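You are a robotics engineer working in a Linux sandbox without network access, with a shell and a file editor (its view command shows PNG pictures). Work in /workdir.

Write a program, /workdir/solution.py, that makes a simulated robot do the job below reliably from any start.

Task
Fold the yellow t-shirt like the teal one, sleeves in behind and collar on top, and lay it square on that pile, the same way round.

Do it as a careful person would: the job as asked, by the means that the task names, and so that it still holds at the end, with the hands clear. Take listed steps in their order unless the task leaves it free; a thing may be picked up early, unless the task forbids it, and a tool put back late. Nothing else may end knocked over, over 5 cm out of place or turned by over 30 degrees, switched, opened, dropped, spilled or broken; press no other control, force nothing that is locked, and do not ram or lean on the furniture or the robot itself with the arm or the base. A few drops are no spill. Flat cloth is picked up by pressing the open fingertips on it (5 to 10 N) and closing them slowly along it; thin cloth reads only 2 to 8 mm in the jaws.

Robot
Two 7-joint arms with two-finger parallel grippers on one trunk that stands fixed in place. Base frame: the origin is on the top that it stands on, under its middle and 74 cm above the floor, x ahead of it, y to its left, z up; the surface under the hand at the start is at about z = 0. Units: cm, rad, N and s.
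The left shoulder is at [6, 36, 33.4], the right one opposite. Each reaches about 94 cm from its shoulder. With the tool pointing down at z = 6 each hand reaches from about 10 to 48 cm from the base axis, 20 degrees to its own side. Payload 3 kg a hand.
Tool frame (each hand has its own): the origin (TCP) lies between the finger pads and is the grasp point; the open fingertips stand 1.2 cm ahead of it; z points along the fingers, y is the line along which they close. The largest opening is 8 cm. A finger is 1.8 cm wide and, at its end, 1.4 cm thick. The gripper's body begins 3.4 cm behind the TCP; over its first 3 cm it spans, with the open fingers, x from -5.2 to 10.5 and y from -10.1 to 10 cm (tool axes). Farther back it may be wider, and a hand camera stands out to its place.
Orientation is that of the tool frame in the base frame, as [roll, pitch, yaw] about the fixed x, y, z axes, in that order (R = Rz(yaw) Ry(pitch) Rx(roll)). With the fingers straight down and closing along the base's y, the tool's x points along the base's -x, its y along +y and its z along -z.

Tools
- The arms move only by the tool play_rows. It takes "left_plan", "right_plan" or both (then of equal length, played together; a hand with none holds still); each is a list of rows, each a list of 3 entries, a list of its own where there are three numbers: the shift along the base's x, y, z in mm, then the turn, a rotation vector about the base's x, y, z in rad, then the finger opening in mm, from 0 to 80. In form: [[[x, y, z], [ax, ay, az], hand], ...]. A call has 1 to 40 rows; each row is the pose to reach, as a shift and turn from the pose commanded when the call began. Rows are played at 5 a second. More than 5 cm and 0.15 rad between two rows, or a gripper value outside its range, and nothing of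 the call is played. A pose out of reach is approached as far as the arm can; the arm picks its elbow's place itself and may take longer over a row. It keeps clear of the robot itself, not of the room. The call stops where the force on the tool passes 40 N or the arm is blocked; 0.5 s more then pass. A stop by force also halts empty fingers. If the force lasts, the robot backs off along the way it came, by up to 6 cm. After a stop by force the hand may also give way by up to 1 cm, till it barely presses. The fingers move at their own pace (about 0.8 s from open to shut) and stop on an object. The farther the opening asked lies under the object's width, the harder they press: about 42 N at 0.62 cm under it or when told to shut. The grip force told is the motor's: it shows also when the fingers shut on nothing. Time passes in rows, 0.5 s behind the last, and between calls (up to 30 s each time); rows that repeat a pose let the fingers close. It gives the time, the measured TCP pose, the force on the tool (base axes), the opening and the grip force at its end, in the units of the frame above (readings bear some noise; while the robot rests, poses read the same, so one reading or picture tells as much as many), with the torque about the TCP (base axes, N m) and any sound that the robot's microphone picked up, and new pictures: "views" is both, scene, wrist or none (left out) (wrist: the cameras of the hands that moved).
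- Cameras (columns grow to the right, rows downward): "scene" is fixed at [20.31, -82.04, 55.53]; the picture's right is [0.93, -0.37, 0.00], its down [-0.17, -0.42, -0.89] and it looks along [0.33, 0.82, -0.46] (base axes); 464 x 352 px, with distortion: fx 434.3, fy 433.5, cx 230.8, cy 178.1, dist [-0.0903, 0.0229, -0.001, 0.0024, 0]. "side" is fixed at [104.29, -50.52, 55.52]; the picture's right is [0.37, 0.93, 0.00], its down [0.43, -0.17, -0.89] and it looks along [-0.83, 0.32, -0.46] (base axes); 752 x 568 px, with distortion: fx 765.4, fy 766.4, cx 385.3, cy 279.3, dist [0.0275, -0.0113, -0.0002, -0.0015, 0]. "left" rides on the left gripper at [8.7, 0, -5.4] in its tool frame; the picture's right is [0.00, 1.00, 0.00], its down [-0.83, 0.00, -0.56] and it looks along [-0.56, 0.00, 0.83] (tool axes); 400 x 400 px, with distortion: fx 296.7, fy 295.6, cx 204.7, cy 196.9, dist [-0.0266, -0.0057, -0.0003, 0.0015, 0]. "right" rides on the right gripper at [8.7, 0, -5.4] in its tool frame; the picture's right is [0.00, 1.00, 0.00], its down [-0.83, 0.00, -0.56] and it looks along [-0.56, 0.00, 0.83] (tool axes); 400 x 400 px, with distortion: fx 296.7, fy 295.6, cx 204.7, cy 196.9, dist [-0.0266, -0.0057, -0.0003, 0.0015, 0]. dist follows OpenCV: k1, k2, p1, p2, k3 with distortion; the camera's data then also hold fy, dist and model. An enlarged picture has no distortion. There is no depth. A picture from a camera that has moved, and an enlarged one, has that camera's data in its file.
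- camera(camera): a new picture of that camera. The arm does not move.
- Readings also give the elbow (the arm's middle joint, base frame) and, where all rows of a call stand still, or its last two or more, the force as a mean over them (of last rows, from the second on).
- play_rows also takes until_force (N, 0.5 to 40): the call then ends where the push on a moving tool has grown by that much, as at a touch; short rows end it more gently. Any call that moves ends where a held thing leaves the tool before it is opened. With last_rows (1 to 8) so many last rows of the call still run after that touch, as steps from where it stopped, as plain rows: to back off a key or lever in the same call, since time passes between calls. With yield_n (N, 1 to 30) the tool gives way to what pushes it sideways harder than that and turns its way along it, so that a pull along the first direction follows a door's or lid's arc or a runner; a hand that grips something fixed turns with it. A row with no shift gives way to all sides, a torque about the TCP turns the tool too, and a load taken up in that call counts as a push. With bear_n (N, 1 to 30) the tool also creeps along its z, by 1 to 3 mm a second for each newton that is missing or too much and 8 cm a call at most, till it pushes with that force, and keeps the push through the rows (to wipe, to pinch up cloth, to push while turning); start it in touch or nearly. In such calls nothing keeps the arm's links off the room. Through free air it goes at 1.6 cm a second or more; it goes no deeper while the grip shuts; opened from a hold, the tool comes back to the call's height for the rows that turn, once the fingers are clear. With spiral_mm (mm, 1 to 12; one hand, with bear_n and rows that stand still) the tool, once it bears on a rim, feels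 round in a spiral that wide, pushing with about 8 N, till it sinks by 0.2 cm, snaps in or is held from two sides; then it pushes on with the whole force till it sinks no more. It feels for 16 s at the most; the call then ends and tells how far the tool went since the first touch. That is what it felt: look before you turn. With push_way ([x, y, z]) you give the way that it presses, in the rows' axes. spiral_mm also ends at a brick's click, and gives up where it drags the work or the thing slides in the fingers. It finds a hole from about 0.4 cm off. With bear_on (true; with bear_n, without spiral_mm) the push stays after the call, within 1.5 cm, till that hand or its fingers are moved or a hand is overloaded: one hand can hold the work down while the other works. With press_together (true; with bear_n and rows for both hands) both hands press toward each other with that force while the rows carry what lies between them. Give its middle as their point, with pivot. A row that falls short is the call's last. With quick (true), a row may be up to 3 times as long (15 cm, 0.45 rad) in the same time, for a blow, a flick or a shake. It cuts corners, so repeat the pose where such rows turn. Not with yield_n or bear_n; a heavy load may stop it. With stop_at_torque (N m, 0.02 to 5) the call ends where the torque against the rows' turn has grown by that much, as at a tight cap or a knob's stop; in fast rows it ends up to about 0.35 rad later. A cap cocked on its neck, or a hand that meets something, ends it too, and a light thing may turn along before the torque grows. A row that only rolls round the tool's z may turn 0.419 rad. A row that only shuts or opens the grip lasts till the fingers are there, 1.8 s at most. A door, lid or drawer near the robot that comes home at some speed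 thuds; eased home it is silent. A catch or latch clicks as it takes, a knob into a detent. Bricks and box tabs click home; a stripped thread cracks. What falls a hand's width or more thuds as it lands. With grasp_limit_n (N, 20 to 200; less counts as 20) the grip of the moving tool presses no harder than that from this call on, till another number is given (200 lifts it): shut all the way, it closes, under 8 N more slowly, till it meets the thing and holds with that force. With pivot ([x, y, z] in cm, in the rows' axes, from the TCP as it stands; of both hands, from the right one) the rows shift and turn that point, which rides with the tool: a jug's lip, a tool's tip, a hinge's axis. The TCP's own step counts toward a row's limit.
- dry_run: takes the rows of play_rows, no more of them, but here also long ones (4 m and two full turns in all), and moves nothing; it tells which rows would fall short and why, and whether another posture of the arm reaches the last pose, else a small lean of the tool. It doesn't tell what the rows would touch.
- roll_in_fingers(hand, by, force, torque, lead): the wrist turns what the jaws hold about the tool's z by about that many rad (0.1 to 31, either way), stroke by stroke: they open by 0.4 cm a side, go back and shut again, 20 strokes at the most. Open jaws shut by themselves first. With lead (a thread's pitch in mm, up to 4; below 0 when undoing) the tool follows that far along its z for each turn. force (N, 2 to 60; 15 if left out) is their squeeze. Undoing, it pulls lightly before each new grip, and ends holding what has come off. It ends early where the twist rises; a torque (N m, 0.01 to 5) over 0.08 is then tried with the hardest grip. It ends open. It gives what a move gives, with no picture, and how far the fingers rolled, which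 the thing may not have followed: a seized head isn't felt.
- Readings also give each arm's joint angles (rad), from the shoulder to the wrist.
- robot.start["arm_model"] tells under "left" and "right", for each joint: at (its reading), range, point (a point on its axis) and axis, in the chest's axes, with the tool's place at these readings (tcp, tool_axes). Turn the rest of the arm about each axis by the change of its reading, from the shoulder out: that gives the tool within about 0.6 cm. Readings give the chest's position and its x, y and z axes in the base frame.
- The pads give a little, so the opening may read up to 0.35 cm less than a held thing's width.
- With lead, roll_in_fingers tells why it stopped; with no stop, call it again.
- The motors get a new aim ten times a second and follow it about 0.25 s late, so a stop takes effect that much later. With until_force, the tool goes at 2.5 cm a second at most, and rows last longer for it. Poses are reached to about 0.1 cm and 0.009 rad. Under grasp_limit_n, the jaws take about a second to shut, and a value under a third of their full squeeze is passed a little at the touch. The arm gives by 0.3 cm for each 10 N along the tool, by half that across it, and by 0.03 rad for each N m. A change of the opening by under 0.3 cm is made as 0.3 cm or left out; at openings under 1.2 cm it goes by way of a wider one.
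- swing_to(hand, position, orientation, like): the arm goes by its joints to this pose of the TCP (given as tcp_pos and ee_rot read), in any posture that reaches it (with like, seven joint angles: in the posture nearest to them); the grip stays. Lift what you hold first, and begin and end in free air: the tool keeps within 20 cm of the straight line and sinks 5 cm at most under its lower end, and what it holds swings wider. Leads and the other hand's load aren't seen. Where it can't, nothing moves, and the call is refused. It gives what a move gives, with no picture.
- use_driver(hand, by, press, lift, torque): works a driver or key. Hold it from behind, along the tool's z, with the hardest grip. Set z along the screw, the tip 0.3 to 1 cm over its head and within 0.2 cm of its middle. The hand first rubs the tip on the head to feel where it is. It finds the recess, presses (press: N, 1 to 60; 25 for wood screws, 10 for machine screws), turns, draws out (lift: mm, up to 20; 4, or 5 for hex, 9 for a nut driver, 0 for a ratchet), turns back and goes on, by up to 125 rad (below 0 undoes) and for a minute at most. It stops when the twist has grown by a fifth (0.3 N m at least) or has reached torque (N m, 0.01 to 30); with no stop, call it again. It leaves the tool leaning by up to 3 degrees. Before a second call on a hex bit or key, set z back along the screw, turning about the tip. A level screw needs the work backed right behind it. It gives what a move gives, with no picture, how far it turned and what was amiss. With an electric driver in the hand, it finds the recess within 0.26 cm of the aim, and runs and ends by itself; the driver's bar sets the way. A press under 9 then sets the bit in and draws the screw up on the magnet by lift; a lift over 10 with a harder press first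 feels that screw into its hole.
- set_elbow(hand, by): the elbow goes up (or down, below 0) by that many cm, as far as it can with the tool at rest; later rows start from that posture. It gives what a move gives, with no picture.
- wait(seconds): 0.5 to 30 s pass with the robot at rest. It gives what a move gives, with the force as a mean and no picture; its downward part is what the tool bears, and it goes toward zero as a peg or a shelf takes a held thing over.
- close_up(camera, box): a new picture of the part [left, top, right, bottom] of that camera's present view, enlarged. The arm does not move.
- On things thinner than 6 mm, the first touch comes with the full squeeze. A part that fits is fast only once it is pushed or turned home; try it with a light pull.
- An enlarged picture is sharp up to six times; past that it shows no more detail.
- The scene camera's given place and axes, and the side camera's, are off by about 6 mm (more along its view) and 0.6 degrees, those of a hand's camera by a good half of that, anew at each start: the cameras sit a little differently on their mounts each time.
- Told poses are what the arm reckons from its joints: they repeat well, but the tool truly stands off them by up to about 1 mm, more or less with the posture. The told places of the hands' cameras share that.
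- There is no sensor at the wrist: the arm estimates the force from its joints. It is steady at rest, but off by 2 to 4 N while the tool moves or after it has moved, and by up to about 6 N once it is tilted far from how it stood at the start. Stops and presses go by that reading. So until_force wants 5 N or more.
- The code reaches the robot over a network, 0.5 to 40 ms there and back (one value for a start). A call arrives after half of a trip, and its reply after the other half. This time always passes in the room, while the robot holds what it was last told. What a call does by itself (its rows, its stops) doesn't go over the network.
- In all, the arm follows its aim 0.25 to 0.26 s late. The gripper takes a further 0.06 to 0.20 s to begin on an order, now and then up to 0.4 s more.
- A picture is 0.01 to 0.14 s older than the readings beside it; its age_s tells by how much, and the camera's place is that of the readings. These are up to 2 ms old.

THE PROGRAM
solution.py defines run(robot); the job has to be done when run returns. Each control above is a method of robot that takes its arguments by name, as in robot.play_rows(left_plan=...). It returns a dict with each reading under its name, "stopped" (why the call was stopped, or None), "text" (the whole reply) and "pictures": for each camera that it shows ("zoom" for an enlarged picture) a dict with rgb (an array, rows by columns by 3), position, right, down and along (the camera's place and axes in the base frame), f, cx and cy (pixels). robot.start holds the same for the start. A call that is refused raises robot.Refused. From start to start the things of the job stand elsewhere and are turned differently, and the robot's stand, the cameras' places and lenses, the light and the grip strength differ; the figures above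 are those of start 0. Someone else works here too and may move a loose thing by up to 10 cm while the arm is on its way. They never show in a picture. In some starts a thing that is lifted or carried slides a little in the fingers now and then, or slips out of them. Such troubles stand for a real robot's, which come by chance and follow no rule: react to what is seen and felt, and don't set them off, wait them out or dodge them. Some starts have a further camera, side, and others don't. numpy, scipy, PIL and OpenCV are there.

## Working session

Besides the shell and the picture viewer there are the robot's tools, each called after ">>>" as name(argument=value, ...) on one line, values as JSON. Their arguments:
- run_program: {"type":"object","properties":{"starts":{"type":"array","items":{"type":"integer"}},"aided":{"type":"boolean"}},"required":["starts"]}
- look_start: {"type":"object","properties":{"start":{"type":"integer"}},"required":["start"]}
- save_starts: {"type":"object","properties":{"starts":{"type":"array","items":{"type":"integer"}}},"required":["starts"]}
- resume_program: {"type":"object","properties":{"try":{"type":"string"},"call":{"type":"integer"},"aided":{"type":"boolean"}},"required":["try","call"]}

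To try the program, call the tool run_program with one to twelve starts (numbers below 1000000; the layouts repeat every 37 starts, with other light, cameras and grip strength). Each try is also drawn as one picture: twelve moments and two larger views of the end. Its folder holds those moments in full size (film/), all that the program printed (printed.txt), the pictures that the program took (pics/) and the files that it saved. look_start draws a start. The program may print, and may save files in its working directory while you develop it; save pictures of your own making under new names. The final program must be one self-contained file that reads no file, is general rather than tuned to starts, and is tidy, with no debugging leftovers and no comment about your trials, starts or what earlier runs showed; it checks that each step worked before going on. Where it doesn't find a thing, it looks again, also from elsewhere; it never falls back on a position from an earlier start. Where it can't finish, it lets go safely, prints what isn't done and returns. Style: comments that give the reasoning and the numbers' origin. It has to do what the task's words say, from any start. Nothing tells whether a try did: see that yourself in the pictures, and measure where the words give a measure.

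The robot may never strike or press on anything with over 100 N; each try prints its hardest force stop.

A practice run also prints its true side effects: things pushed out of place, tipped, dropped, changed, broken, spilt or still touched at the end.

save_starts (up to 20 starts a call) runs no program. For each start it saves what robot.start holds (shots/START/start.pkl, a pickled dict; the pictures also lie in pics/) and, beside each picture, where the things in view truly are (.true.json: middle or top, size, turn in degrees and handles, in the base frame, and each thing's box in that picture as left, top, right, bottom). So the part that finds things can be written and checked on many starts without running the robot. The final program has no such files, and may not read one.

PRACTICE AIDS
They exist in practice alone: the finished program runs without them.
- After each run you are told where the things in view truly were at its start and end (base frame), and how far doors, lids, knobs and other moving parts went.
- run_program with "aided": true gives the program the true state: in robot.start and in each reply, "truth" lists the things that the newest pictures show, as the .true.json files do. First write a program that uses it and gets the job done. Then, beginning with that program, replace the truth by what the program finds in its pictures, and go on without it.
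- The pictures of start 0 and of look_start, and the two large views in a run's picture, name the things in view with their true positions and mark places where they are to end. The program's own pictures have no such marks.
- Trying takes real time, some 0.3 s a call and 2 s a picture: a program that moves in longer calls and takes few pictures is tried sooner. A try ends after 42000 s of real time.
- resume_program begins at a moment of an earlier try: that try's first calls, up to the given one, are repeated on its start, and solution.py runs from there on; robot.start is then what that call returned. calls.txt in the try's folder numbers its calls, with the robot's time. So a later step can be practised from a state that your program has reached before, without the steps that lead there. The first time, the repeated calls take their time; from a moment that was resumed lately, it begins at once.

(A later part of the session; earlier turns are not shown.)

```bash
cd /workdir; cat build.sh; wc -l dev/*.py; cat dev/a_core.py dev/log.py dev/b_arms.py
```

```text
#!/bin/sh
cd /workdir; cat dev/a_core.py dev/log.py dev/b_arms.py dev/c_plan.py dev/d_shirt.py dev/e_see.py dev/f_moves.py dev/g_job.py > solution.py
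for f in "$@"; do cat dev/$f.py >> solution.py; done
   135 dev/a_core.py
    75 dev/air.py
   127 dev/b_arms.py
    46 dev/base0.py
   167 dev/c_plan.py
   289 dev/d_shirt.py
    26 dev/dry.py
   215 dev/e_see.py
   220 dev/f_moves.py
   371 dev/g_job.py
    28 dev/log.py
    66 dev/x10.py
    19 dev/x11.py
    32 dev/x12.py
    90 dev/x13.py
    53 dev/x14.py
    43 dev/x15.py
    39 dev/x16.py
    39 dev/x17.py
    62 dev/x2.py
    27 dev/x3.py
   209 dev/x4.py
   189 dev/x5.py
   334 dev/x6.py
    18 dev/x7.py
    40 dev/x7a.py
    43 dev/x8.py
    20 dev/x9.py
  3022 total
import collections
import itertools
import re

import cv2
import numpy as np
from scipy import ndimage, optimize
from scipy.spatial.transform import Rotation

HANDS = ('left', 'right')
OTHER = {'left': 'right', 'right': 'left'}
SIDE = {'left': 1, 'right': -1}
BASE = {'left': np.array([6.0, 36.0]), 'right': np.array([6.0, -36.0])}
CAMERA_AT = np.array([8.7, 0.0, -5.4])
CAMERA_SLANT = 0.594
TABLE_TINT = np.array([0.78, 1, 0.78])


def unit(angle):
    return np.stack([np.cos(angle), np.sin(angle)], -1)


def bearing(v):
    return np.arctan2(v[..., 1], v[..., 0])


def wrap(angle):
    return (angle + np.pi) % (2 * np.pi) - np.pi


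def length(v):
    return np.linalg.norm(v, axis=-1)


def direction(v):
    return v / (length(v)[..., None] + 1e-9)


def project(pic, points):
    d = points - np.asarray(pic['position'])
    depth = d @ np.asarray(pic['along'])
    ahead = depth > 1
    depth = np.where(ahead, depth, 1)
    x, y = d @ np.asarray(pic['right']) / depth, d @ np.asarray(pic['down']) / depth
    r2 = x * x + y * y
    k1, k2, p1, p2, k3 = pic.get('dist', np.zeros(5))
    radial = 1 + r2 * (k1 + r2 * (k2 + r2 * k3))
    u = pic['f'] * (x * radial + 2 * p1 * x * y + p2 * (r2 + 2 * x * x)) + pic['cx']
    v = pic.get('fy', pic['f']) * (y * radial + p1 * (r2 + 2 * y * y) + 2 * p2 * x * y) + pic['cy']
    good = ahead & (r2 < 1.5)
    return np.where(good, u, -99).astype(np.float32), np.where(good, v, -99).astype(np.float32)


def hsv(rgb):
    return cv2.split(cv2.cvtColor(cv2.GaussianBlur(rgb, (0, 0), 0.8).astype(np.float32) / 255, cv2.COLOR_RGB2HSV))


def is_yellow(rgb):
    h, s, v = hsv(rgb)
    return (h > 33) & (h < 66) & (s > 0.48) & (v > 0.08)


def is_teal(rgb):
    h, s, v = hsv(rgb)
    return (h > 164) & (h < 200) & (s > 0.33) & (v > 0.12)


def is_table(rgb):
    h, s, v = hsv(rgb)
    return (h > 62) & (h < 152) & (s > 0.1) & (s < 0.5) & (v > 0.1)


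def balanced(pic, gains):
    return dict(pic, rgb=(pic['rgb'] * gains).round().astype(np.uint8))


def colour_gains(pic, table_points):
    u, v = project(pic, table_points)
    seen = (np.minimum(u, v) > 0) & (u < pic['rgb'].shape[1]) & (v < pic['rgb'].shape[0])
    samples, gains = pic['rgb'][v[seen].astype(int), u[seen].astype(int)], np.ones(3)
    for _ in range(2):
        if len(samples) > 40:
            gains = TABLE_TINT / np.median((samples + 1.0) / (samples[:, 1:2] + 1.0), axis=0)
            gains /= gains.max()
        samples = pic['rgb'][is_table(balanced(pic, gains)['rgb'])]
    return gains


class Grid:
    def __init__(self, centre, half, step):
        self.step = step
        self.origin = np.asarray(centre[:2], float) - half
        self.n = int(2 * half / step)
        self.xy = self.origin + step * np.moveaxis(np.indices((self.n, self.n)), 0, -1)

    def sample(self, pic, image, z, outside=0):
        u, v = project(pic, np.dstack([self.xy, np.full((self.n, self.n), z)]))
        return cv2.remap(image.astype(np.float32), u, v, cv2.INTER_LINEAR, borderValue=outside)

    def read(self, field, xy):
        index = np.moveaxis((xy - self.origin) / self.step, -1, 0)
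        return ndimage.map_coordinates(field, index.reshape(2, -1), order=1, mode='nearest').reshape(xy.shape[:-1])


def largest(mask):
    labels, count = ndimage.label(mask)
    if not count:
        return mask
    return labels == 1 + np.argmax(np.bincount(labels.ravel())[1:])


def find_table(pics):
    grid = Grid((25, 0), 95, 1.0)
    score = np.zeros((grid.n, grid.n))
    for pic in pics:
        rgb = pic['rgb']
        top = is_table(rgb) | is_yellow(rgb) | is_teal(rgb)
        h, s, v = hsv(rgb)
        vote = np.where(top, 1.0, np.where((s > 0.1) & (h < 45), -1.0, -0.3))
        score += grid.sample(pic, vote, 0.0)
    score = np.clip(score, -1, 1)
    seen = score != 0
    xy, score = grid.xy[seen], score[seen]
    best = (-np.inf,)
    for angle in np.radians(np.arange(0, 90)):
        ways = unit(angle + np.arange(4) * np.pi / 2)
        along = np.rint(xy @ ways.T).astype(int)
        edges = np.full(4, 30)
        for k in list(range(4)) * 3:
            inside = (np.delete(along, k, 1) <= np.delete(edges, k)).all(1)
            gain = np.cumsum(np.bincount(along[inside, k].clip(0), score[inside]))
            edges[k] = np.argmax(gain)
        if gain.max() > best[0]:
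            best = (gain.max(), ways, edges.astype(float))
    return best[1], best[2]


import os, time, json
class Log:
    def __init__(s): s.f=open('log.txt','a'); s.t0=time.time(); s.n=0
    def __call__(s,*a): print(*[np.round(x,2).tolist() if isinstance(x,(np.ndarray,float,np.floating)) else x for x in a],file=s.f,flush=True)
    def call(s,arms,last,count,opt):
        l=arms.reading; s.n+=1
        o=[f"m{s.n} t={l['time_s']:.1f} real={time.time()-s.t0:.0f} rows={count}"]
        for h,p in last.items():
            e=length(arms.now(h)[:3]-p[:3])
            o.append(f"{h[0]}:{np.round(arms.now(h)[:6],1).tolist()} F{l[h+'_force']} w{l[h+'_width']}"+(f' ERR{e:.1f}' if e>0.6 else '')+f" e{length(links(h,arms.now(h))[0][5]-l[h+'_elbow']):.0f} q{np.round(l.get(h+'_joint angles',[0]),1).tolist()}".replace(', ',','))
        s(*o,opt or '', l['stopped'] or '')
        for line in l['text'].split('\n'):
            if line and not any(line.startswith(k) for k in ('time_s','left_','right_','chest','left joints','right joints','stopped','stops so far')): s('     |',line[:300])
    def truth(s,rep,tag=''):
        s(tag,'PICS',sorted(f[:3] for f in os.listdir('pics'))[-1] if os.path.isdir('pics') else '')
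        for t in rep.get('truth',[]):
            if 'yellow' in t['name']: s(tag,'TRUTH',t['own_corners'],'neck',t['neck'],'open',t['lies_open'],'top',t['top_z'],'corners',t['corners'])
            elif 'teal' in t['name'] or 'white' in t['name']: s(tag,'TEAL' if 'teal' in t['name'] else 'TEALW',t['centre'],t.get('yaw'))
    def shot(s,arms,tag,*cameras):
        for c in cameras:
            try: rep=arms.robot.camera(camera=c)
            except arms.robot.Refused: pass
        s.truth(rep,tag)
LOG=Log()
START=int(os.getcwd().split('start')[-1].split('_')[0]) if 'start' in os.getcwd() else -1
VARIANT=dict(far=2.0*(START in (222,229,239,250,223,235)),land=2.0*(START in (222,225,239,243,227,235)))


def pose(xy, z, yaw, lean=(0, 0), grip=0):
    return np.array([xy[0], xy[1], z, yaw, lean[0], lean[1], grip], float)


def changed(p, z=None, grip=None):
    p = np.array(p, float)
    p[2] = p[2] if z is None else z
    p[6] = p[6] if grip is None else grip
    return p


def attitude(p):
    tip = np.stack([p[..., 5], -p[..., 4], 0 * p[..., 4]], -1)
    return Rotation.from_rotvec(tip) * Rotation.from_euler('z', p[..., 3]) * Rotation.from_euler('y', np.pi)


def shifted(p, by):
    return p + np.pad(by, (0, 7 - len(by)))


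def backed(p, by, grip=None):
    return changed(shifted(p, attitude(p).apply([0, 0, -by])), grip=grip)


def middle_yaw(hand, xy):
    return bearing(xy[..., :2] - BASE[hand]) - SIDE[hand] * 0.785


def camera_pose(at, target, yaw=None):
    d = np.append(target, 0) - at
    yaw = bearing(d) if yaw is None else yaw
    p = pose(at, at[2], yaw, direction(d[:2]) * np.arctan2(length(d[:2]), -d[2]) - CAMERA_SLANT * unit(yaw), 80)
    return shifted(p, -attitude(p).apply(CAMERA_AT))


class Arms:
    def __init__(self, robot):
        self.robot = robot
        self.reading = robot.start
        self.grip = {h: 10 * min(self.width(h), 8.0) for h in HANDS}

    def width(self, hand):
        return self.reading[hand + '_width']

    def now(self, hand):
        place = np.array(self.reading[hand + '_tcp_pos'])
        turn = Rotation.from_euler('xyz', self.reading[hand + '_ee_rot'])
        z = turn.apply([0, 0, 1])
        lean = direction(z[:2]) * np.arctan2(length(z[:2]), -z[2])
        x = (Rotation.from_rotvec([-lean[1], lean[0], 0]) * turn).apply([-1, 0, 0])
        middle = middle_yaw(hand, place)
        return pose(place, place[2], middle + wrap(bearing(x) - middle), lean, self.grip[hand])

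    def steps(self, stops):
        at = {h: self.now(h) for h in HANDS if any(h in stop for stop in stops)}
        steps, ends = [], []
        for stop in stops:
            goal = {h: stop.get(h, at[h]) for h in at}
            count = max(max(5 * length(goal[h][:3] - at[h][:3]) / stop.get('speed', 23), length(goal[h][3:6] - at[h][3:6]) / 0.13) for h in at)
            for t in np.linspace(0, 1, 1 + max(1, int(np.ceil(count - 1e-6))))[1:]:
                steps.append({h: changed(at[h] + t * (goal[h] - at[h]), grip=goal[h][6]) for h in at})
            at = goal
            ends.append(len(steps) - 1)
        return steps, ends

    def plans(self, steps):
        plans = {}
        for hand in steps[0]:
            start, path = self.now(hand), np.array([step[hand] for step in steps])
            turns = (attitude(path) * attitude(start).inv()).as_rotvec()
            for before, turn in zip(turns, turns[1:]):
                other_way = turn - 2 * np.pi * direction(turn)
                if length(other_way - before) < length(turn - before):
                    turn[:] = other_way
            plans[hand + '_plan'] = [[(10 * (p - start)[:3]).tolist(), turn.tolist(), float(p[6])] for p, turn in zip(path, turns)]
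        return plans

    def move(self, *stops, views='none', **options):
        steps, misses = self.steps(stops)[0], 0
        while steps:
            turned = [max(length(step[h][3:6] - steps[0][h][3:6]) for h in step) for step in steps[:40]]
            count = int(np.argmax(np.append(turned, 9) > 2.5))
            self.reading = self.robot.play_rows(**self.plans(steps[:count]), views=views if count == len(steps) else 'none', **options)
            short = re.search(r'as far as the arm can: row (\d+)', self.reading['text'])
            done = int(short[1]) if short else count
            last, steps = steps[done - 1], steps[done:]
            self.grip.update({h: p[6] for h, p in last.items()})
            LOG.call(self, last, done, options)
            misses += bool(short)
            if self.reading['stopped'] or misses > 3 or short and max(length(self.now(h)[:3] - p[:3]) for h, p in last.items()) > 3:
                return False
            if short and steps:
                steps = self.steps(steps)[0]
        return True

    def first_miss(self, stops):
        steps, ends = self.steps(stops)
        keep = np.union1d(ends, np.linspace(0, len(steps) - 1, 40 - len(stops)).round().astype(int))
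        try:
            text = self.robot.dry_run(**self.plans([steps[i] for i in keep]))['text']
        except self.robot.Refused as why:
            LOG('   refused', why)
            return list(steps[0]), len(stops) - 1
        misses = sorted((int(row), hand) for hand, row in re.findall(r'(left|right) hand would fall short: row (\d+)', text))
        if not misses:
            return None
        row, hand = misses[0]
        LOG('   dry', hand, 'stop', int(np.searchsorted(ends, keep[row - 1])), 'of', len(stops), steps[keep[row - 1]][hand][:6].round(1), re.findall(r'\(row \d+: ([^;]*; [^;]*)', text)[:1])
        return [hand], int(np.searchsorted(ends, keep[row - 1]))

    def swing(self, hand, p):
        if length(p[:3] - self.now(hand)[:3]) < 0.5 and length(p[3:6] - self.now(hand)[3:6]) < 0.03:
            return True
        try:
            self.reading = self.robot.swing_to(hand=hand, position=p[:3].tolist(), orientation=attitude(p).as_euler('xyz').tolist(), like=posture(hand, p))
        except self.robot.Refused as why:
            LOG('   swing refused', hand, p[:6].round(1), why)
            return False
        LOG.call(self, {hand: p}, 'swing', '')
        return not self.reading['stopped']

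    def picture(self, camera):
        reply = self.robot.camera(camera=camera)
        LOG.last = reply
        return reply['pictures'][camera]
```

```bash
cd /workdir; cat dev/c_plan.py dev/d_shirt.py
```

```text
RADII = np.array([9, 8, 8, 7, 6.5, 6.5, 6, 6, 7, 7, 6, 5, 4, 5.3, 4, 3, 2.5], np.float32)
GIRTHS = RADII + 1.5 * np.isin(np.arange(len(RADII)), (8, 9, 10)).astype(np.float32)
BODY = np.array([(x, y, -3.4) for x in (-3.2, 3.2) for y in (-10, -5, 0, 5, 10)] + [(10.5, 0, -4)])
FINGERTIPS = np.array([(0, y, 1.2) for y in (-3.3, 0, 3.3)])
TWISTS = (0, -0.5, 0.5, -1.0, 1.0, -1.57, 1.57)
PINCH_LEANS = ((0, 0), (0.12, 0), (0.22, 0), (0.32, 0), (-0.15, 0), (-0.3, 0), (-0.42, 0), (-0.55, 0))
AIR_LEANS = ((0, 0), (0, 0.3), (0, 0.55), (0, -0.3), (0, -0.55), (-0.3, 0), (0.25, 0), (0.25, -0.3))
PARKED = {h: np.array([pose(BASE[h] + 32 * unit(SIDE[h] * out), 42, SIDE[h] * (out - 0.8), grip=80) for out in (0.3, 0.9, 1.4)]) for h in HANDS}
PILE_HALF = np.array([9.45, 11.45])
PILE_TOP = 4.2


def tool_axes(p):
    return attitude(p.reshape(-1, 7)).as_matrix().reshape(*p.shape[:-1], 3, 3)


def links(hand, p):
    x, y, z = np.moveaxis(tool_axes(p), -1, 0)
    tcp, shoulder = p[..., :3], np.append(BASE[hand], 33.4)
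    flange = tcp - 20.7 * z
    out = direction((flange - shoulder) * [1, 1, 0])
    wrist = flange - 8.8 * direction(out - z * (out * z).sum(-1, keepdims=True))
    span, way = length(wrist - shoulder)[..., None], direction(wrist - shoulder)
    along = (32.66 ** 2 - 39.28 ** 2 + span ** 2) / (2 * span)
    up = [0, 0, 1] * (way * out).sum(-1, keepdims=True) - out * way[..., 2:]
    elbow = shoulder + along * way + np.sqrt((32.66 ** 2 - along ** 2).clip(0)) * direction(up)
    spheres = ([shoulder * [1, 1, t] + 0 * tcp for t in (0.25, 0.6, 1)]
               + [shoulder + t * (elbow - shoulder) for t in (0.33, 0.67, 1)]
               + [elbow + t * (wrist - elbow) for t in (0.25, 0.5, 0.75, 1)]
               + [flange, flange + 8 * z] + [tcp - 7 * z + t * y for t in (-6.5, 0, 6.5)] + [tcp - 6 * z + 8 * x, tcp - z])
    return np.stack(spheres, -2).astype(np.float32), span[..., 0]


def posture(hand, p):
    shoulder, elbow, wrist = links(hand, p)[0][[2, 5, 9]]
    out = bearing(wrist - shoulder)
    upper, fore = (np.arctan2(link[:2] @ unit(out), link[2]) for link in (elbow - shoulder, wrist - elbow))
    joints = [-SIDE[hand] * out, upper - 0.255, 0, fore - upper + 0.467, 0, np.pi - 0.212 - fore - p[4:6] @ unit(out), SIDE[hand] * (p[3] - out)]
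    return [float(q) for q in joints]


def gaps(a, b, first=0):
    return (length(a[..., first:, None, :] - b[..., None, first:, :]) - GIRTHS[first:, None] - GIRTHS[first:]).min((-1, -2))


def worry(margin):
    return np.exp(-np.maximum(margin, -8) / 1.2)


def off_box(frame, half, xy):
    beyond = abs(frame.local(xy[..., :2])) - half
    return length(beyond.clip(0)) + beyond.max(-1).clip(max=0)


class Room:
    def __init__(self, ways, edges, pile):
        self.ways, self.edges, self.pile = ways, edges, pile
        self.docks, self.sites, self.pile_for_sites = [], {}, pile

    def with_pile(self, pile):
        return Room(self.ways, self.edges, pile)

    def inside_edge(self, xy):
        return (self.edges - xy @ self.ways.T).min(-1)

    def off_pile(self, xy):
        return off_box(self.pile, PILE_HALF, xy)

    def off_robot(self, xy):
        return np.minimum.reduce([length(xy) - 5.5] + [length(xy - BASE[h]) - 9 for h in HANDS])

    def free(self, xy):
        return np.minimum.reduce([self.inside_edge(xy), self.off_pile(xy), self.off_robot(xy)])

    def footing(self, xy):
        return np.minimum(abs(self.off_pile(xy)) - 0.5, np.minimum(self.inside_edge(xy) - 1, self.off_robot(xy)))

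    def height(self, xy):
        return PILE_TOP * np.clip(0.75 - self.off_pile(xy) / 2, 0, 1)

    def spot(self, xy):
        return np.append(xy, 1.5 + PILE_TOP * (self.off_pile(xy) < 0))

    def over_pile(self, track):
        lift = PILE_TOP * np.clip(2.5 - self.off_pile(track) / 2, 0, 1) * (track[:, 2] < 12)
        return track + np.outer(lift, [0, 0, 1])

    def headroom(self, poses):
        axes = np.swapaxes(tool_axes(poses), -1, -2)
        body, tips = (poses[..., None, :3] + points @ axes for points in (BODY, FINGERTIPS))
        return np.minimum.reduce([body[..., 2].min(-1) - 0.5, np.maximum(body[..., 2] - PILE_TOP, self.off_pile(body) - 0.5).min(-1),
                                  np.maximum(tips[..., 2] - PILE_TOP + 1.5, self.off_pile(tips) - 0.8).min(-1)])

    def arm_cost(self, hand, poses):
        spheres, span = links(hand, poses)
        margins = [1.5 * (span - 22), 1.5 * (71.4 - span), 10 * (2.86 - abs(poses[..., 3] - middle_yaw(hand, poses))),
                   (length(spheres[..., :2]) - RADII).min(-1) - 1.5,
                   (length(spheres[..., 10:, None, :] - spheres[..., None, :3, :]) - RADII[10:, None] - RADII[:3]).min((-1, -2)) + 0.5,
                   length(spheres[..., 10, :] - np.append(BASE[OTHER[hand]], 33.4)) - 18, 3 * self.headroom(poses)]
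        return spheres, worry(np.array(margins)).sum(0)


def choices(hand, track, twists, first_leans, leans):
    yaw = np.unwrap(track[:, 3])[:, None] + twists
    yaw -= 2 * np.pi * np.rint((yaw - middle_yaw(hand, track)[:, None]).mean(0) / (2 * np.pi))
    leans = np.array([first_leans] + [leans] * (len(track) - 1))[:, None]
    poses = np.zeros((*yaw.shape, leans.shape[2], 7))
    poses[..., :track.shape[1]] = track[:, None, None]
    poses[..., 3] = yaw[..., None]
    poses[..., 4:6] += unit(poses[..., 3]) * leans[..., :1] + direction(poses[..., :2] - BASE[hand]) * leans[..., 1:]
    poses[..., :2] -= 1.2 * poses[..., 4:6]
    return poses


class Plan:
    def __init__(self, room, tracks, pinching=HANDS, cost=0.0, note=None, twists=TWISTS[:5], twist_cost=0.15, leans=None):
        self.room, self.moving, self.pinching, self.extra, self.note = room, list(tracks), pinching, cost, note
        self.poses, self.costs, spheres = {}, {}, {}
        for h in HANDS:
            if h in tracks:
                air = leans or AIR_LEANS
                self.poses[h] = choices(h, np.asarray(tracks[h], float), twists, leans or (PINCH_LEANS if h in pinching else air), air)
                liking = twist_cost * np.abs(twists)[:, None] + 0.2 * length(self.poses[h][..., 4:6])
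            else:
                self.poses[h], liking = PARKED[h][None, :, None], 0.02 * np.arange(3)[:, None]
            spheres[h], cost = room.arm_cost(h, self.poses[h])
            if h in tracks and h in pinching:
                above = self.poses[h][0].copy()
                above[..., :3] -= 12 * tool_axes(above)[..., 2]
                cost[0] = np.maximum(cost[0], room.arm_cost(h, above)[1]) + 0.8 * length(above[..., 4:6])
            self.costs[h] = cost + liking
        a, b = (spheres[h].reshape(len(spheres[h]), -1, 3) for h in HANDS)
        apart = np.sqrt(abs((a * a).sum(-1)[:, :, None] + (b * b).sum(-1)[:, None] - 2 * a @ b.transpose(0, 2, 1)))
        apart = apart.reshape(-1, *spheres['left'].shape[1:4], *spheres['right'].shape[1:4])
        self.meeting = worry(((apart - GIRTHS[:, None, None, None]).min(3) - GIRTHS).min(-1))
        self.choose()

    def choose(self):
        total = self.meeting + self.costs['left'][..., None, None] + self.costs['right'][:, None, None]
        each = total.min((2, 4))
        overall = (each.mean(0) + each.max(0)) / 2
        twists = np.unravel_index(overall.argmin(), overall.shape)
        self.cost, self.stops = self.extra + overall.min(), []
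        for k, table in enumerate(total[:, twists[0], :, twists[1]]):
            leans = np.unravel_index(table.argmin(), table.shape)
            self.stops.append({h: self.poses[h][k % len(self.poses[h]), twist, lean] for h, twist, lean in zip(HANDS, twists, leans)})

    def shun(self, hand, poses, weights):
        for p, weight in zip(poses, weights):
            d = self.poses[hand] - p
            self.costs[hand] += weight * np.exp(-(length(d[..., :3]) / 3.5) ** 2 - (d[..., 3] / 0.5) ** 2 - (length(d[..., 4:6]) / 0.2) ** 2)
        self.choose()


def reach_cost(points):
    cost = 0
    for hand in HANDS:
        xy, z, other = points[hand][..., :2], points[hand][..., 2], points[OTHER[hand]][..., :2]
        radius, way = length(xy - BASE[hand]), direction(xy - BASE[hand])
        farthest = 11 + np.sqrt(72 ** 2 - (z - 12.7) ** 2)
        cost = cost + worry(radius - 20) + worry(farthest - radius) + worry(length(xy) - 14) + worry(length(xy - BASE[OTHER[hand]]) - 19)
        for thing, gap in ((other, 8), (np.zeros(2), 8)):
            aside = -SIDE[hand] * (way[..., 0] * (thing - xy)[..., 1] - way[..., 1] * (thing - xy)[..., 0])
            cost = cost + worry(np.where(((thing - xy) * way).sum(-1) < 0, aside, length(thing - xy)) / 2 - gap / 2).clip(max=8)
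    return cost


FOLDS = (7.9, 8.9)
STRETCH = 0.7
SPREAD = 0.6
HALF_OUTLINE = np.array([(0, -1.3), (3, -1.1), (4.3, -0.7), (5.15, -0.15), (6.3, -1), (13.8, -4), (19.5, -7.2), (25.1, -11.4),
                         (19.9, -19.1), (16.3, -18), (16.3, -43), (0, -43)])
SHOULDER = np.array([FOLDS[1] + 1.2, -3.8])
CUFF = np.array([23.2, -11.7])
HEM_CORNER = np.array([15.0, -41.7])
HEM_FOLD = np.array([FOLDS[0] + 1.4, -41.6])
CHORD = SHOULDER[1] - HEM_FOLD[1]
PACKET_GRIP = np.array([FOLDS[1] - 0.8, -20])
FOLD_TWIST_COST = 0.9


def fold_line(y):
    return np.interp(y, (-43, -4), FOLDS)


class Frame:
    def __init__(self, origin, angle, sign=1):
        self.origin, self.angle, self.sign = np.asarray(origin, float), angle, sign
        self.axes = np.array([sign * unit(angle - np.pi / 2), unit(angle)])

    def __call__(self, points):
        points = np.array(points, float)
        points[..., :2] = self.origin + points[..., :2] @ self.axes
        return points

    def local(self, xy):
        return (xy - self.origin) @ self.axes.T


def patch(xs, ys):
    return np.array([(x, y) for x in xs for y in ys], float)


def mirrored(half):
    return np.vstack([half, half[::-1] * [-1, 1]])


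def along_edges(polygon, step=0.5):
    walked = np.r_[0, np.cumsum(length(np.diff(polygon, axis=0)))]
    return np.stack([np.interp(np.linspace(0, walked[-1], int(walked[-1] / step) + 2), walked, c) for c in polygon.T], -1)


def pair(hand, a, b):
    return dict(zip((hand, OTHER[hand]), np.broadcast_arrays(np.asarray(a, float), np.asarray(b, float))))


def either_way(a, b):
    return [(0, pair(hand, a, b)) for hand in HANDS]


def on_table(points):
    return np.c_[points, [1.5] * len(points)][:, None]


def placed(frame, tracks):
    return {h: frame(track) for h, track in tracks.items()}


def facing(tracks):
    return {h: np.c_[tracks[h], bearing(tracks[OTHER[h]] - tracks[h])] for h in HANDS}


def swept(tracks):
    ends = along_edges(np.hstack([track[:, :2] for track in tracks.values()]), 7)
    return np.linspace(ends[:, :2], ends[:, 2:], 7).reshape(-1, 2)


def trail(end, way, hang, drag):
    rows = np.array([(hang + drag, hang + 5), ((hang + drag) / 2 - 1.5, hang / 2 + 1), (5, 6.5), (0, 2.7)])
    return np.c_[end - rows[:, :1] * way, rows[:, 1]]


def side_tracks(drag, chord=CHORD):
    return [trail(SHOULDER - [0, down], (1, 0), 35, drag) for down in (0, chord)]


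def with_sweep(track, by):
    return np.vstack([track, track[-1] + by])


def end_tracks(kind, half, drag):
    if kind == 'shoulders':
        return [trail((x, -4.6), (0, 1), 39, drag) for x in (half, -half)]
    return [with_sweep(trail((x, HEM_CORNER[1]), (0, -1), 42, drag), (0, -3.5, -0.5)) for x in (half, -half)]


def arc(start, end, z, end_z):
    start, end = np.asarray(start, float), np.asarray(end, float)
    radius = max(length(end - start) / 2, 2)
    return np.array([(*(start + t * (end - start)), z + t * (end_z - z) + up * radius)
                     for t, up in ((0, 0), (0.17, 0.55), (0.5, 0.85), (0.83, 0.52), (1, 0))])


def carried(grips, tracks):
    t = np.array([0.08, 0.35, 0.7, 1])
    start, end = np.array([grips[h] for h in HANDS]), np.array([tracks[h][0] for h in HANDS])
    across = [(left - right)[:2] for left, right in (start, end)]
    turns = [np.pi / 2 + wrap(bearing(d) - np.pi / 2) for d in across]
    half = min(length(start[0] - start[1]), length(across[1])) / 2 * unit(turns[0] + t * (turns[1] - turns[0]))
    middle = (np.outer(1 - t, start.mean(0)) + np.outer(t, end.mean(0)))[:, :2]
    z = np.maximum(end[0, 2] * np.array([0.42, 0.8, 1, 1]), start[:, 2].max())
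    return {h: np.vstack([grips[h], np.c_[middle + SIDE[h] * half, z], tracks[h]]) for h in HANDS}


def corner_hand(room):
    return 'right' if room.pile.axes[0, 1] > 0 else 'left'


def landing(room, xs=(-PACKET_GRIP[0], PACKET_GRIP[0]), hang=20):
    drag = 8
    rows = np.array([(hang + drag + 1, hang + 5), (hang + drag, hang - 0.5), (8.5, hang / 2 + 1.5), (2.5, 6), (0, 2.7)]) + [1.35 - hang / 2, PILE_TOP]
    return pair(corner_hand(room), *(room.pile(np.c_[[x] * len(rows), rows]) for x in xs))


def push_plans(room, goal, loaded):
    by = room.pile.local(goal.origin)
    outward = -np.sign(by) * (abs(by) == abs(by).max())
    across = outward[::-1] * [-1, 1]
    bare, plans = room.with_pile(Frame((999, 0), 0)), []
    for hand, stance in itertools.product(HANDS, PUSH_STANCES[:3] if loaded else PUSH_STANCES):
        if max(length(frame.origin - BASE[hand]) for frame in (room.pile, goal)) < 85:
            lean = (stance.sideways * across - stance.ahead * outward) @ goal.axes
            steer = 0 if stance.opening else np.clip(-20 * direction(by) @ across, -5, 5)
            for aside in [np.sign(stance.sideways) + steer] + ([-2.5, 2.5] if outward[0] and stance.opening else []):
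                face = outward * (PILE_HALF + 0.7) + aside * across
                points = [room.pile(face + 2.3 * outward), *np.linspace(room.pile(face), goal(face), 4)]
                track = [pose(point, stance.z, bearing(outward @ goal.axes), lean, stance.opening) for point in points]
                cost = 0.1 * abs(aside) + 0.5 * stance.ahead + (0 if stance.opening else 0.5)
                plans.append(Plan(bare, {hand: track}, [hand], cost, twists=(stance.twist,), twist_cost=0, leans=[(0, 0)]))
    return plans


def push_cost(room, goal, loaded=False):
    distance = length(goal.origin - room.pile.origin)
    return min([plan.cost for plan in push_plans(room, goal, loaded)] + [3.5]) + 0.02 * distance if distance > 1 else 0


def way_of(pile, goal):
    return np.linspace(pile(PILE_OUTLINE[::6]), goal(PILE_OUTLINE[::6]), 20).reshape(-1, 2)


def way_is_clear(room, goal):
    way = way_of(room.pile, goal)
    return room.inside_edge(way).min() > -3 and room.off_robot(way).min() > min(1, room.off_robot(room.pile(PILE_OUTLINE)).min() - 1.5)


def waiting_rooms(room):
    yield room
    for way in (-1, 1):
        goals = (Frame(room.pile([way * x, 0]), room.pile.angle) for x in range(48, 5, -3))
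        for goal in goals:
            if way_is_clear(room, goal) and push_cost(room, goal) + push_cost(room.with_pile(goal), room.pile) < 0.6 + 0.035 * length(goal.origin - room.pile.origin):
                yield room.with_pile(goal)
                break


def find_docks(room, home):
    docks = []
    for by in [(x, 0) for x in range(-33, 19, 3)] + [(0, y) for y in range(9, 36, 3)]:
        there = room.with_pile(Frame(home(by), home.angle))
        if way_is_clear(room, there.pile):
            cost = CARE * Plan(there, facing(landing(there)), (), twist_cost=0.5).cost
            docks.append((cost + (push_cost(room, there.pile) + push_cost(there, home, loaded=True) if cost < 6 else 9), there.pile))
    least = min(cost for cost, _ in docks)
    LOG('docks', [(round(float(cost), 1), home.local(there.origin).round().tolist()) for cost, there in sorted(docks, key=lambda dock: dock[0])[:4]])
    return [(cost - least, dock) for cost, dock in docks if cost < least + 3]


def docking_costs(room, packet):
    costs = []
    for cost, dock in room.docks:
        middle, half = Frame((room.pile.origin + dock.origin) / 2, dock.angle), abs(dock.local(room.pile.origin)) / 2
        costs.append(cost + worry(off_box(middle, PILE_HALF + half, packet).min(-1) - 1.5) + worry(off_box(dock, PILE_HALF, packet).min(-1) - 3.5))
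    return np.array(costs)


def best_dock(room, packet, grips, count=2):
    costs, rated = docking_costs(room, packet), []
    for k in np.argsort(costs)[:count]:
        dock = room.docks[k][1]
        there = room.with_pile(dock) if length(dock.origin - room.pile.origin) > 3.5 else room
        rated.append((costs[k] + CARE * Plan(there, facing(carried(grips, landing(there))), twists=TWISTS[:3], twist_cost=0.5).cost, there.pile))
    return min(rated, key=lambda dock: dock[0])


CARE = 2
PILE_OUTLINE = along_edges(mirrored(np.array([(0, 10.3), (3, 10.5), (5, 11.1), (6.6, 9.9), (8.7, 9.1), (9.2, 8), (9, -2), (8.7, -9), (7.7, -10.7), (0, -11.4)])))
Stance = collections.namedtuple('Stance', 'twist ahead sideways z opening')
PUSH_STANCES = [Stance(0, 0.45, 0, 1.75, 80), Stance(0, 0.45, 0.28, 2.05, 0), Stance(0, 0.45, -0.28, 2.05, 0),
                Stance(0, 0, 0, 2.3, 80), Stance(np.pi, 0, 0, 2.3, 80), Stance(np.pi, 0.25, 0, 1.9, 80)]
Lay = collections.namedtuple('Lay', 'tracks bare pinches loose later cost drag sign packet', defaults=((), 0, 0, 1, ()))
Site = collections.namedtuple('Site', 'total cost frame lay')


def cone_lays(hand):
    held = (0, 37, 22)
    tracks = pair(hand, [(0, 4, 51), held, held], [(0, -12, 75), (0, -3, 1.5), (0, 6, 1.5)])
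    return [Lay(tracks, patch((-3, 3), (-3, 7)), np.array([(0.0, 2)]), patch((-6, 6), (15, 30)))]


def wide_lays(hand):
    for drag, short, sign in itertools.product((4, 9, 14), (0, 8), (1, -1)):
        rows = np.array([(0, short - 32 - drag, 37), (0, short - 15 - drag / 2, 18), (0, min(short - 4, -1), 6 + max(short - 3, 0)), (0, 0, 2.6)])
        shoulders = np.array([(20.4, short - 12.9), (1.6, short - 27.8)])
        top = np.array([(17, -21), (10, -27), (-13, -30), (-14, -21), (-8, -12), (8, -12)]) + [0, short]
        yield Lay(pair(hand, rows + [23, 0, 0], rows - [23, 0, 0]), np.array([(-23.0, 0), (-17, -6), (17, -6)]), shoulders, top,
                  [either_way(*on_table(shoulders))], 0.06 * (14 - drag) + 0.07 * short, drag, sign)


def side_lays(hand, room):
    far = np.array([CUFF, HEM_CORNER, SHOULDER]) * [-1, 1]
    flap = pair(hand, *(arc(p, (-2 * fold_line(p[1]) - p[0], p[1]), 1.5, 3)[::2] for p in far[:2]))
    half = either_way(*(arc((way * (FOLDS[0] - 0.6), -41.9), (way * (FOLDS[0] - 0.6), -6), 1.5, 4)[[0, 2, 3, 4]] for way in (1, -1)))
    for drag, sign in itertools.product((4, 9, 14), (1, -1)):
        corners = pair(corner_hand(room), *on_table([PACKET_GRIP * [sign, 1], PACKET_GRIP * [-sign, 1]]))
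        yield Lay(pair(hand, *side_tracks(drag)), patch((-9, 0, 9), np.linspace(-43, 0, 9)), far, patch([-16.3], np.linspace(-43, -5, 6)),
                  [[(0, flap)], half, [(0, corners)]], 0.06 * (14 - drag), drag, sign, along_edges(mirrored(np.array([(0, 0), (9.5, 0), (9.5, -22.5), (0, -22.5)])), 7))


def end_lays(hand, kind, side_sites):
    grips = np.array([SHOULDER, HEM_FOLD])
    least = min(site.total for site in side_sites.values())
    later = [[(site.total - least, pair(h, *on_table(grips) * [-sign, 1, 1])) for (h, sign), site in side_sites.items()]]
    if kind == 'shoulders':
        later.append(either_way(*on_table([HEM_CORNER, HEM_CORNER * [-1, 1]])))
    for drag in (3, 7, 11):
        yield Lay(pair(hand, *end_tracks(kind, 12 if kind == 'shoulders' else 15, drag)), patch((-8, 0, 8), np.linspace(-38, -8, 6)),
                  mirrored(np.array([SHOULDER, HALF_OUTLINE[10]])), mirrored(np.array([(16.3, -30), (18, -18), (18, -6), (5, 0)])), later, 0.08 * (11 - drag), drag)


def find_sites(room, lays, count):
    spots = patch(np.arange(8, 66, 2.0), np.arange(-44, 45, 2.0))
    spots = spots[room.free(spots) > 1]
    found = []
    for lay, angle in itertools.product(lays, np.radians(np.arange(0, 360, 10))):
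        turned = Frame((0, 0), angle, lay.sign)
        if direction(turned(lay.tracks['left'][-1] - lay.tracks['right'][-1])[:2])[1] < -0.45:
            continue
        origins = spots - turned(lay.bare.mean(0))
        cost = lay.cost + worry(room.free(origins[:, None] + turned(lay.bare)).min(1) - 0.5)
        origins, cost = np.c_[origins, 0 * cost][cost < 5, None], cost[cost < 5]
        if not len(cost):
            continue
        at = lambda points: origins[..., :2] + turned(points)
        cost += (worry(room.footing(at(lay.pinches)) - 1.5).clip(max=3) + 0.6 * (room.off_pile(at(lay.pinches)) < 0)).sum(1)
        cost += 1.5 * (1 - np.clip(room.free(at(lay.loose)) / 4 + 0.5, 0, 1)).mean(1)
        cost += worry(room.off_robot(at(swept(lay.tracks))).min(1) - 1)
        ends = at([track[-1, :2] for track in lay.tracks.values()])
        cost += worry(room.inside_edge(ends).min(1) / 2 + 1.5) + worry(room.off_pile(ends).min(1) - 3).clip(max=1.5)
        reach = lambda tracks: reach_cost({h: origins + turned(track) for h, track in tracks.items()}).max(1) / 2
        total = cost + reach(lay.tracks) + sum(np.min([extra + reach(tracks) for extra, tracks in step], 0) for step in lay.later)
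        if len(lay.packet):
            total += docking_costs(room, at(lay.packet)).min(0)
        found += [Site(total[i], cost[i], Frame(origins[i, 0, :2], angle, lay.sign), lay) for i in np.argsort(total)[:5:2]]
    rated = []
    for _, cost, frame, lay in sorted(found, key=lambda site: site.total)[:count]:
        twist_cost = FOLD_TWIST_COST if len(lay.packet) else 0.15
        arms = lambda tracks, pinching=HANDS: Plan(room, facing(placed(frame, tracks)), pinching, twists=TWISTS[:3], twist_cost=twist_cost if pinching else 0.15).cost
        later = [min(extra + arms(tracks) for extra, tracks in step) for step in lay.later]
        if len(lay.packet):
            grips = {h: track[0] for h, track in placed(frame, lay.later[-1][0][1]).items()}
            later = [later[0], CARE * later[1], best_dock(room, frame(lay.packet), grips)[0]]
        cost += sum(later)
        rated.append(Site(cost + arms(lay.tracks, ()), cost, frame, lay))
    return sorted(rated, key=lambda site: site.total)


def sites(room, kind, hand):
    if length(room.pile.origin - room.pile_for_sites.origin) > 4:
        room.sites, room.pile_for_sites = {}, room.pile
    if (kind, hand) not in room.sites:
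        if kind == 'side':
            lays = side_lays(hand, room)
        elif kind in ('shoulders', 'hem'):
            lays = end_lays(hand, kind, {(h, site.frame.sign): site for h in HANDS for site in sites(room, 'side', h)[::-1]})
        else:
            lays = dict(cone=cone_lays, wide=wide_lays)[kind](hand)
        room.sites[kind, hand] = find_sites(room, lays, dict(cone=10, side=50).get(kind, 20))
        LOG('sites', kind, hand, [round(float(s.total), 1) for s in room.sites[kind, hand][:3]])
    return room.sites[kind, hand]


def least_cost(room, kind, hands=HANDS):
    return min([site.total for hand in hands for site in sites(room, kind, hand)] + [20])
```

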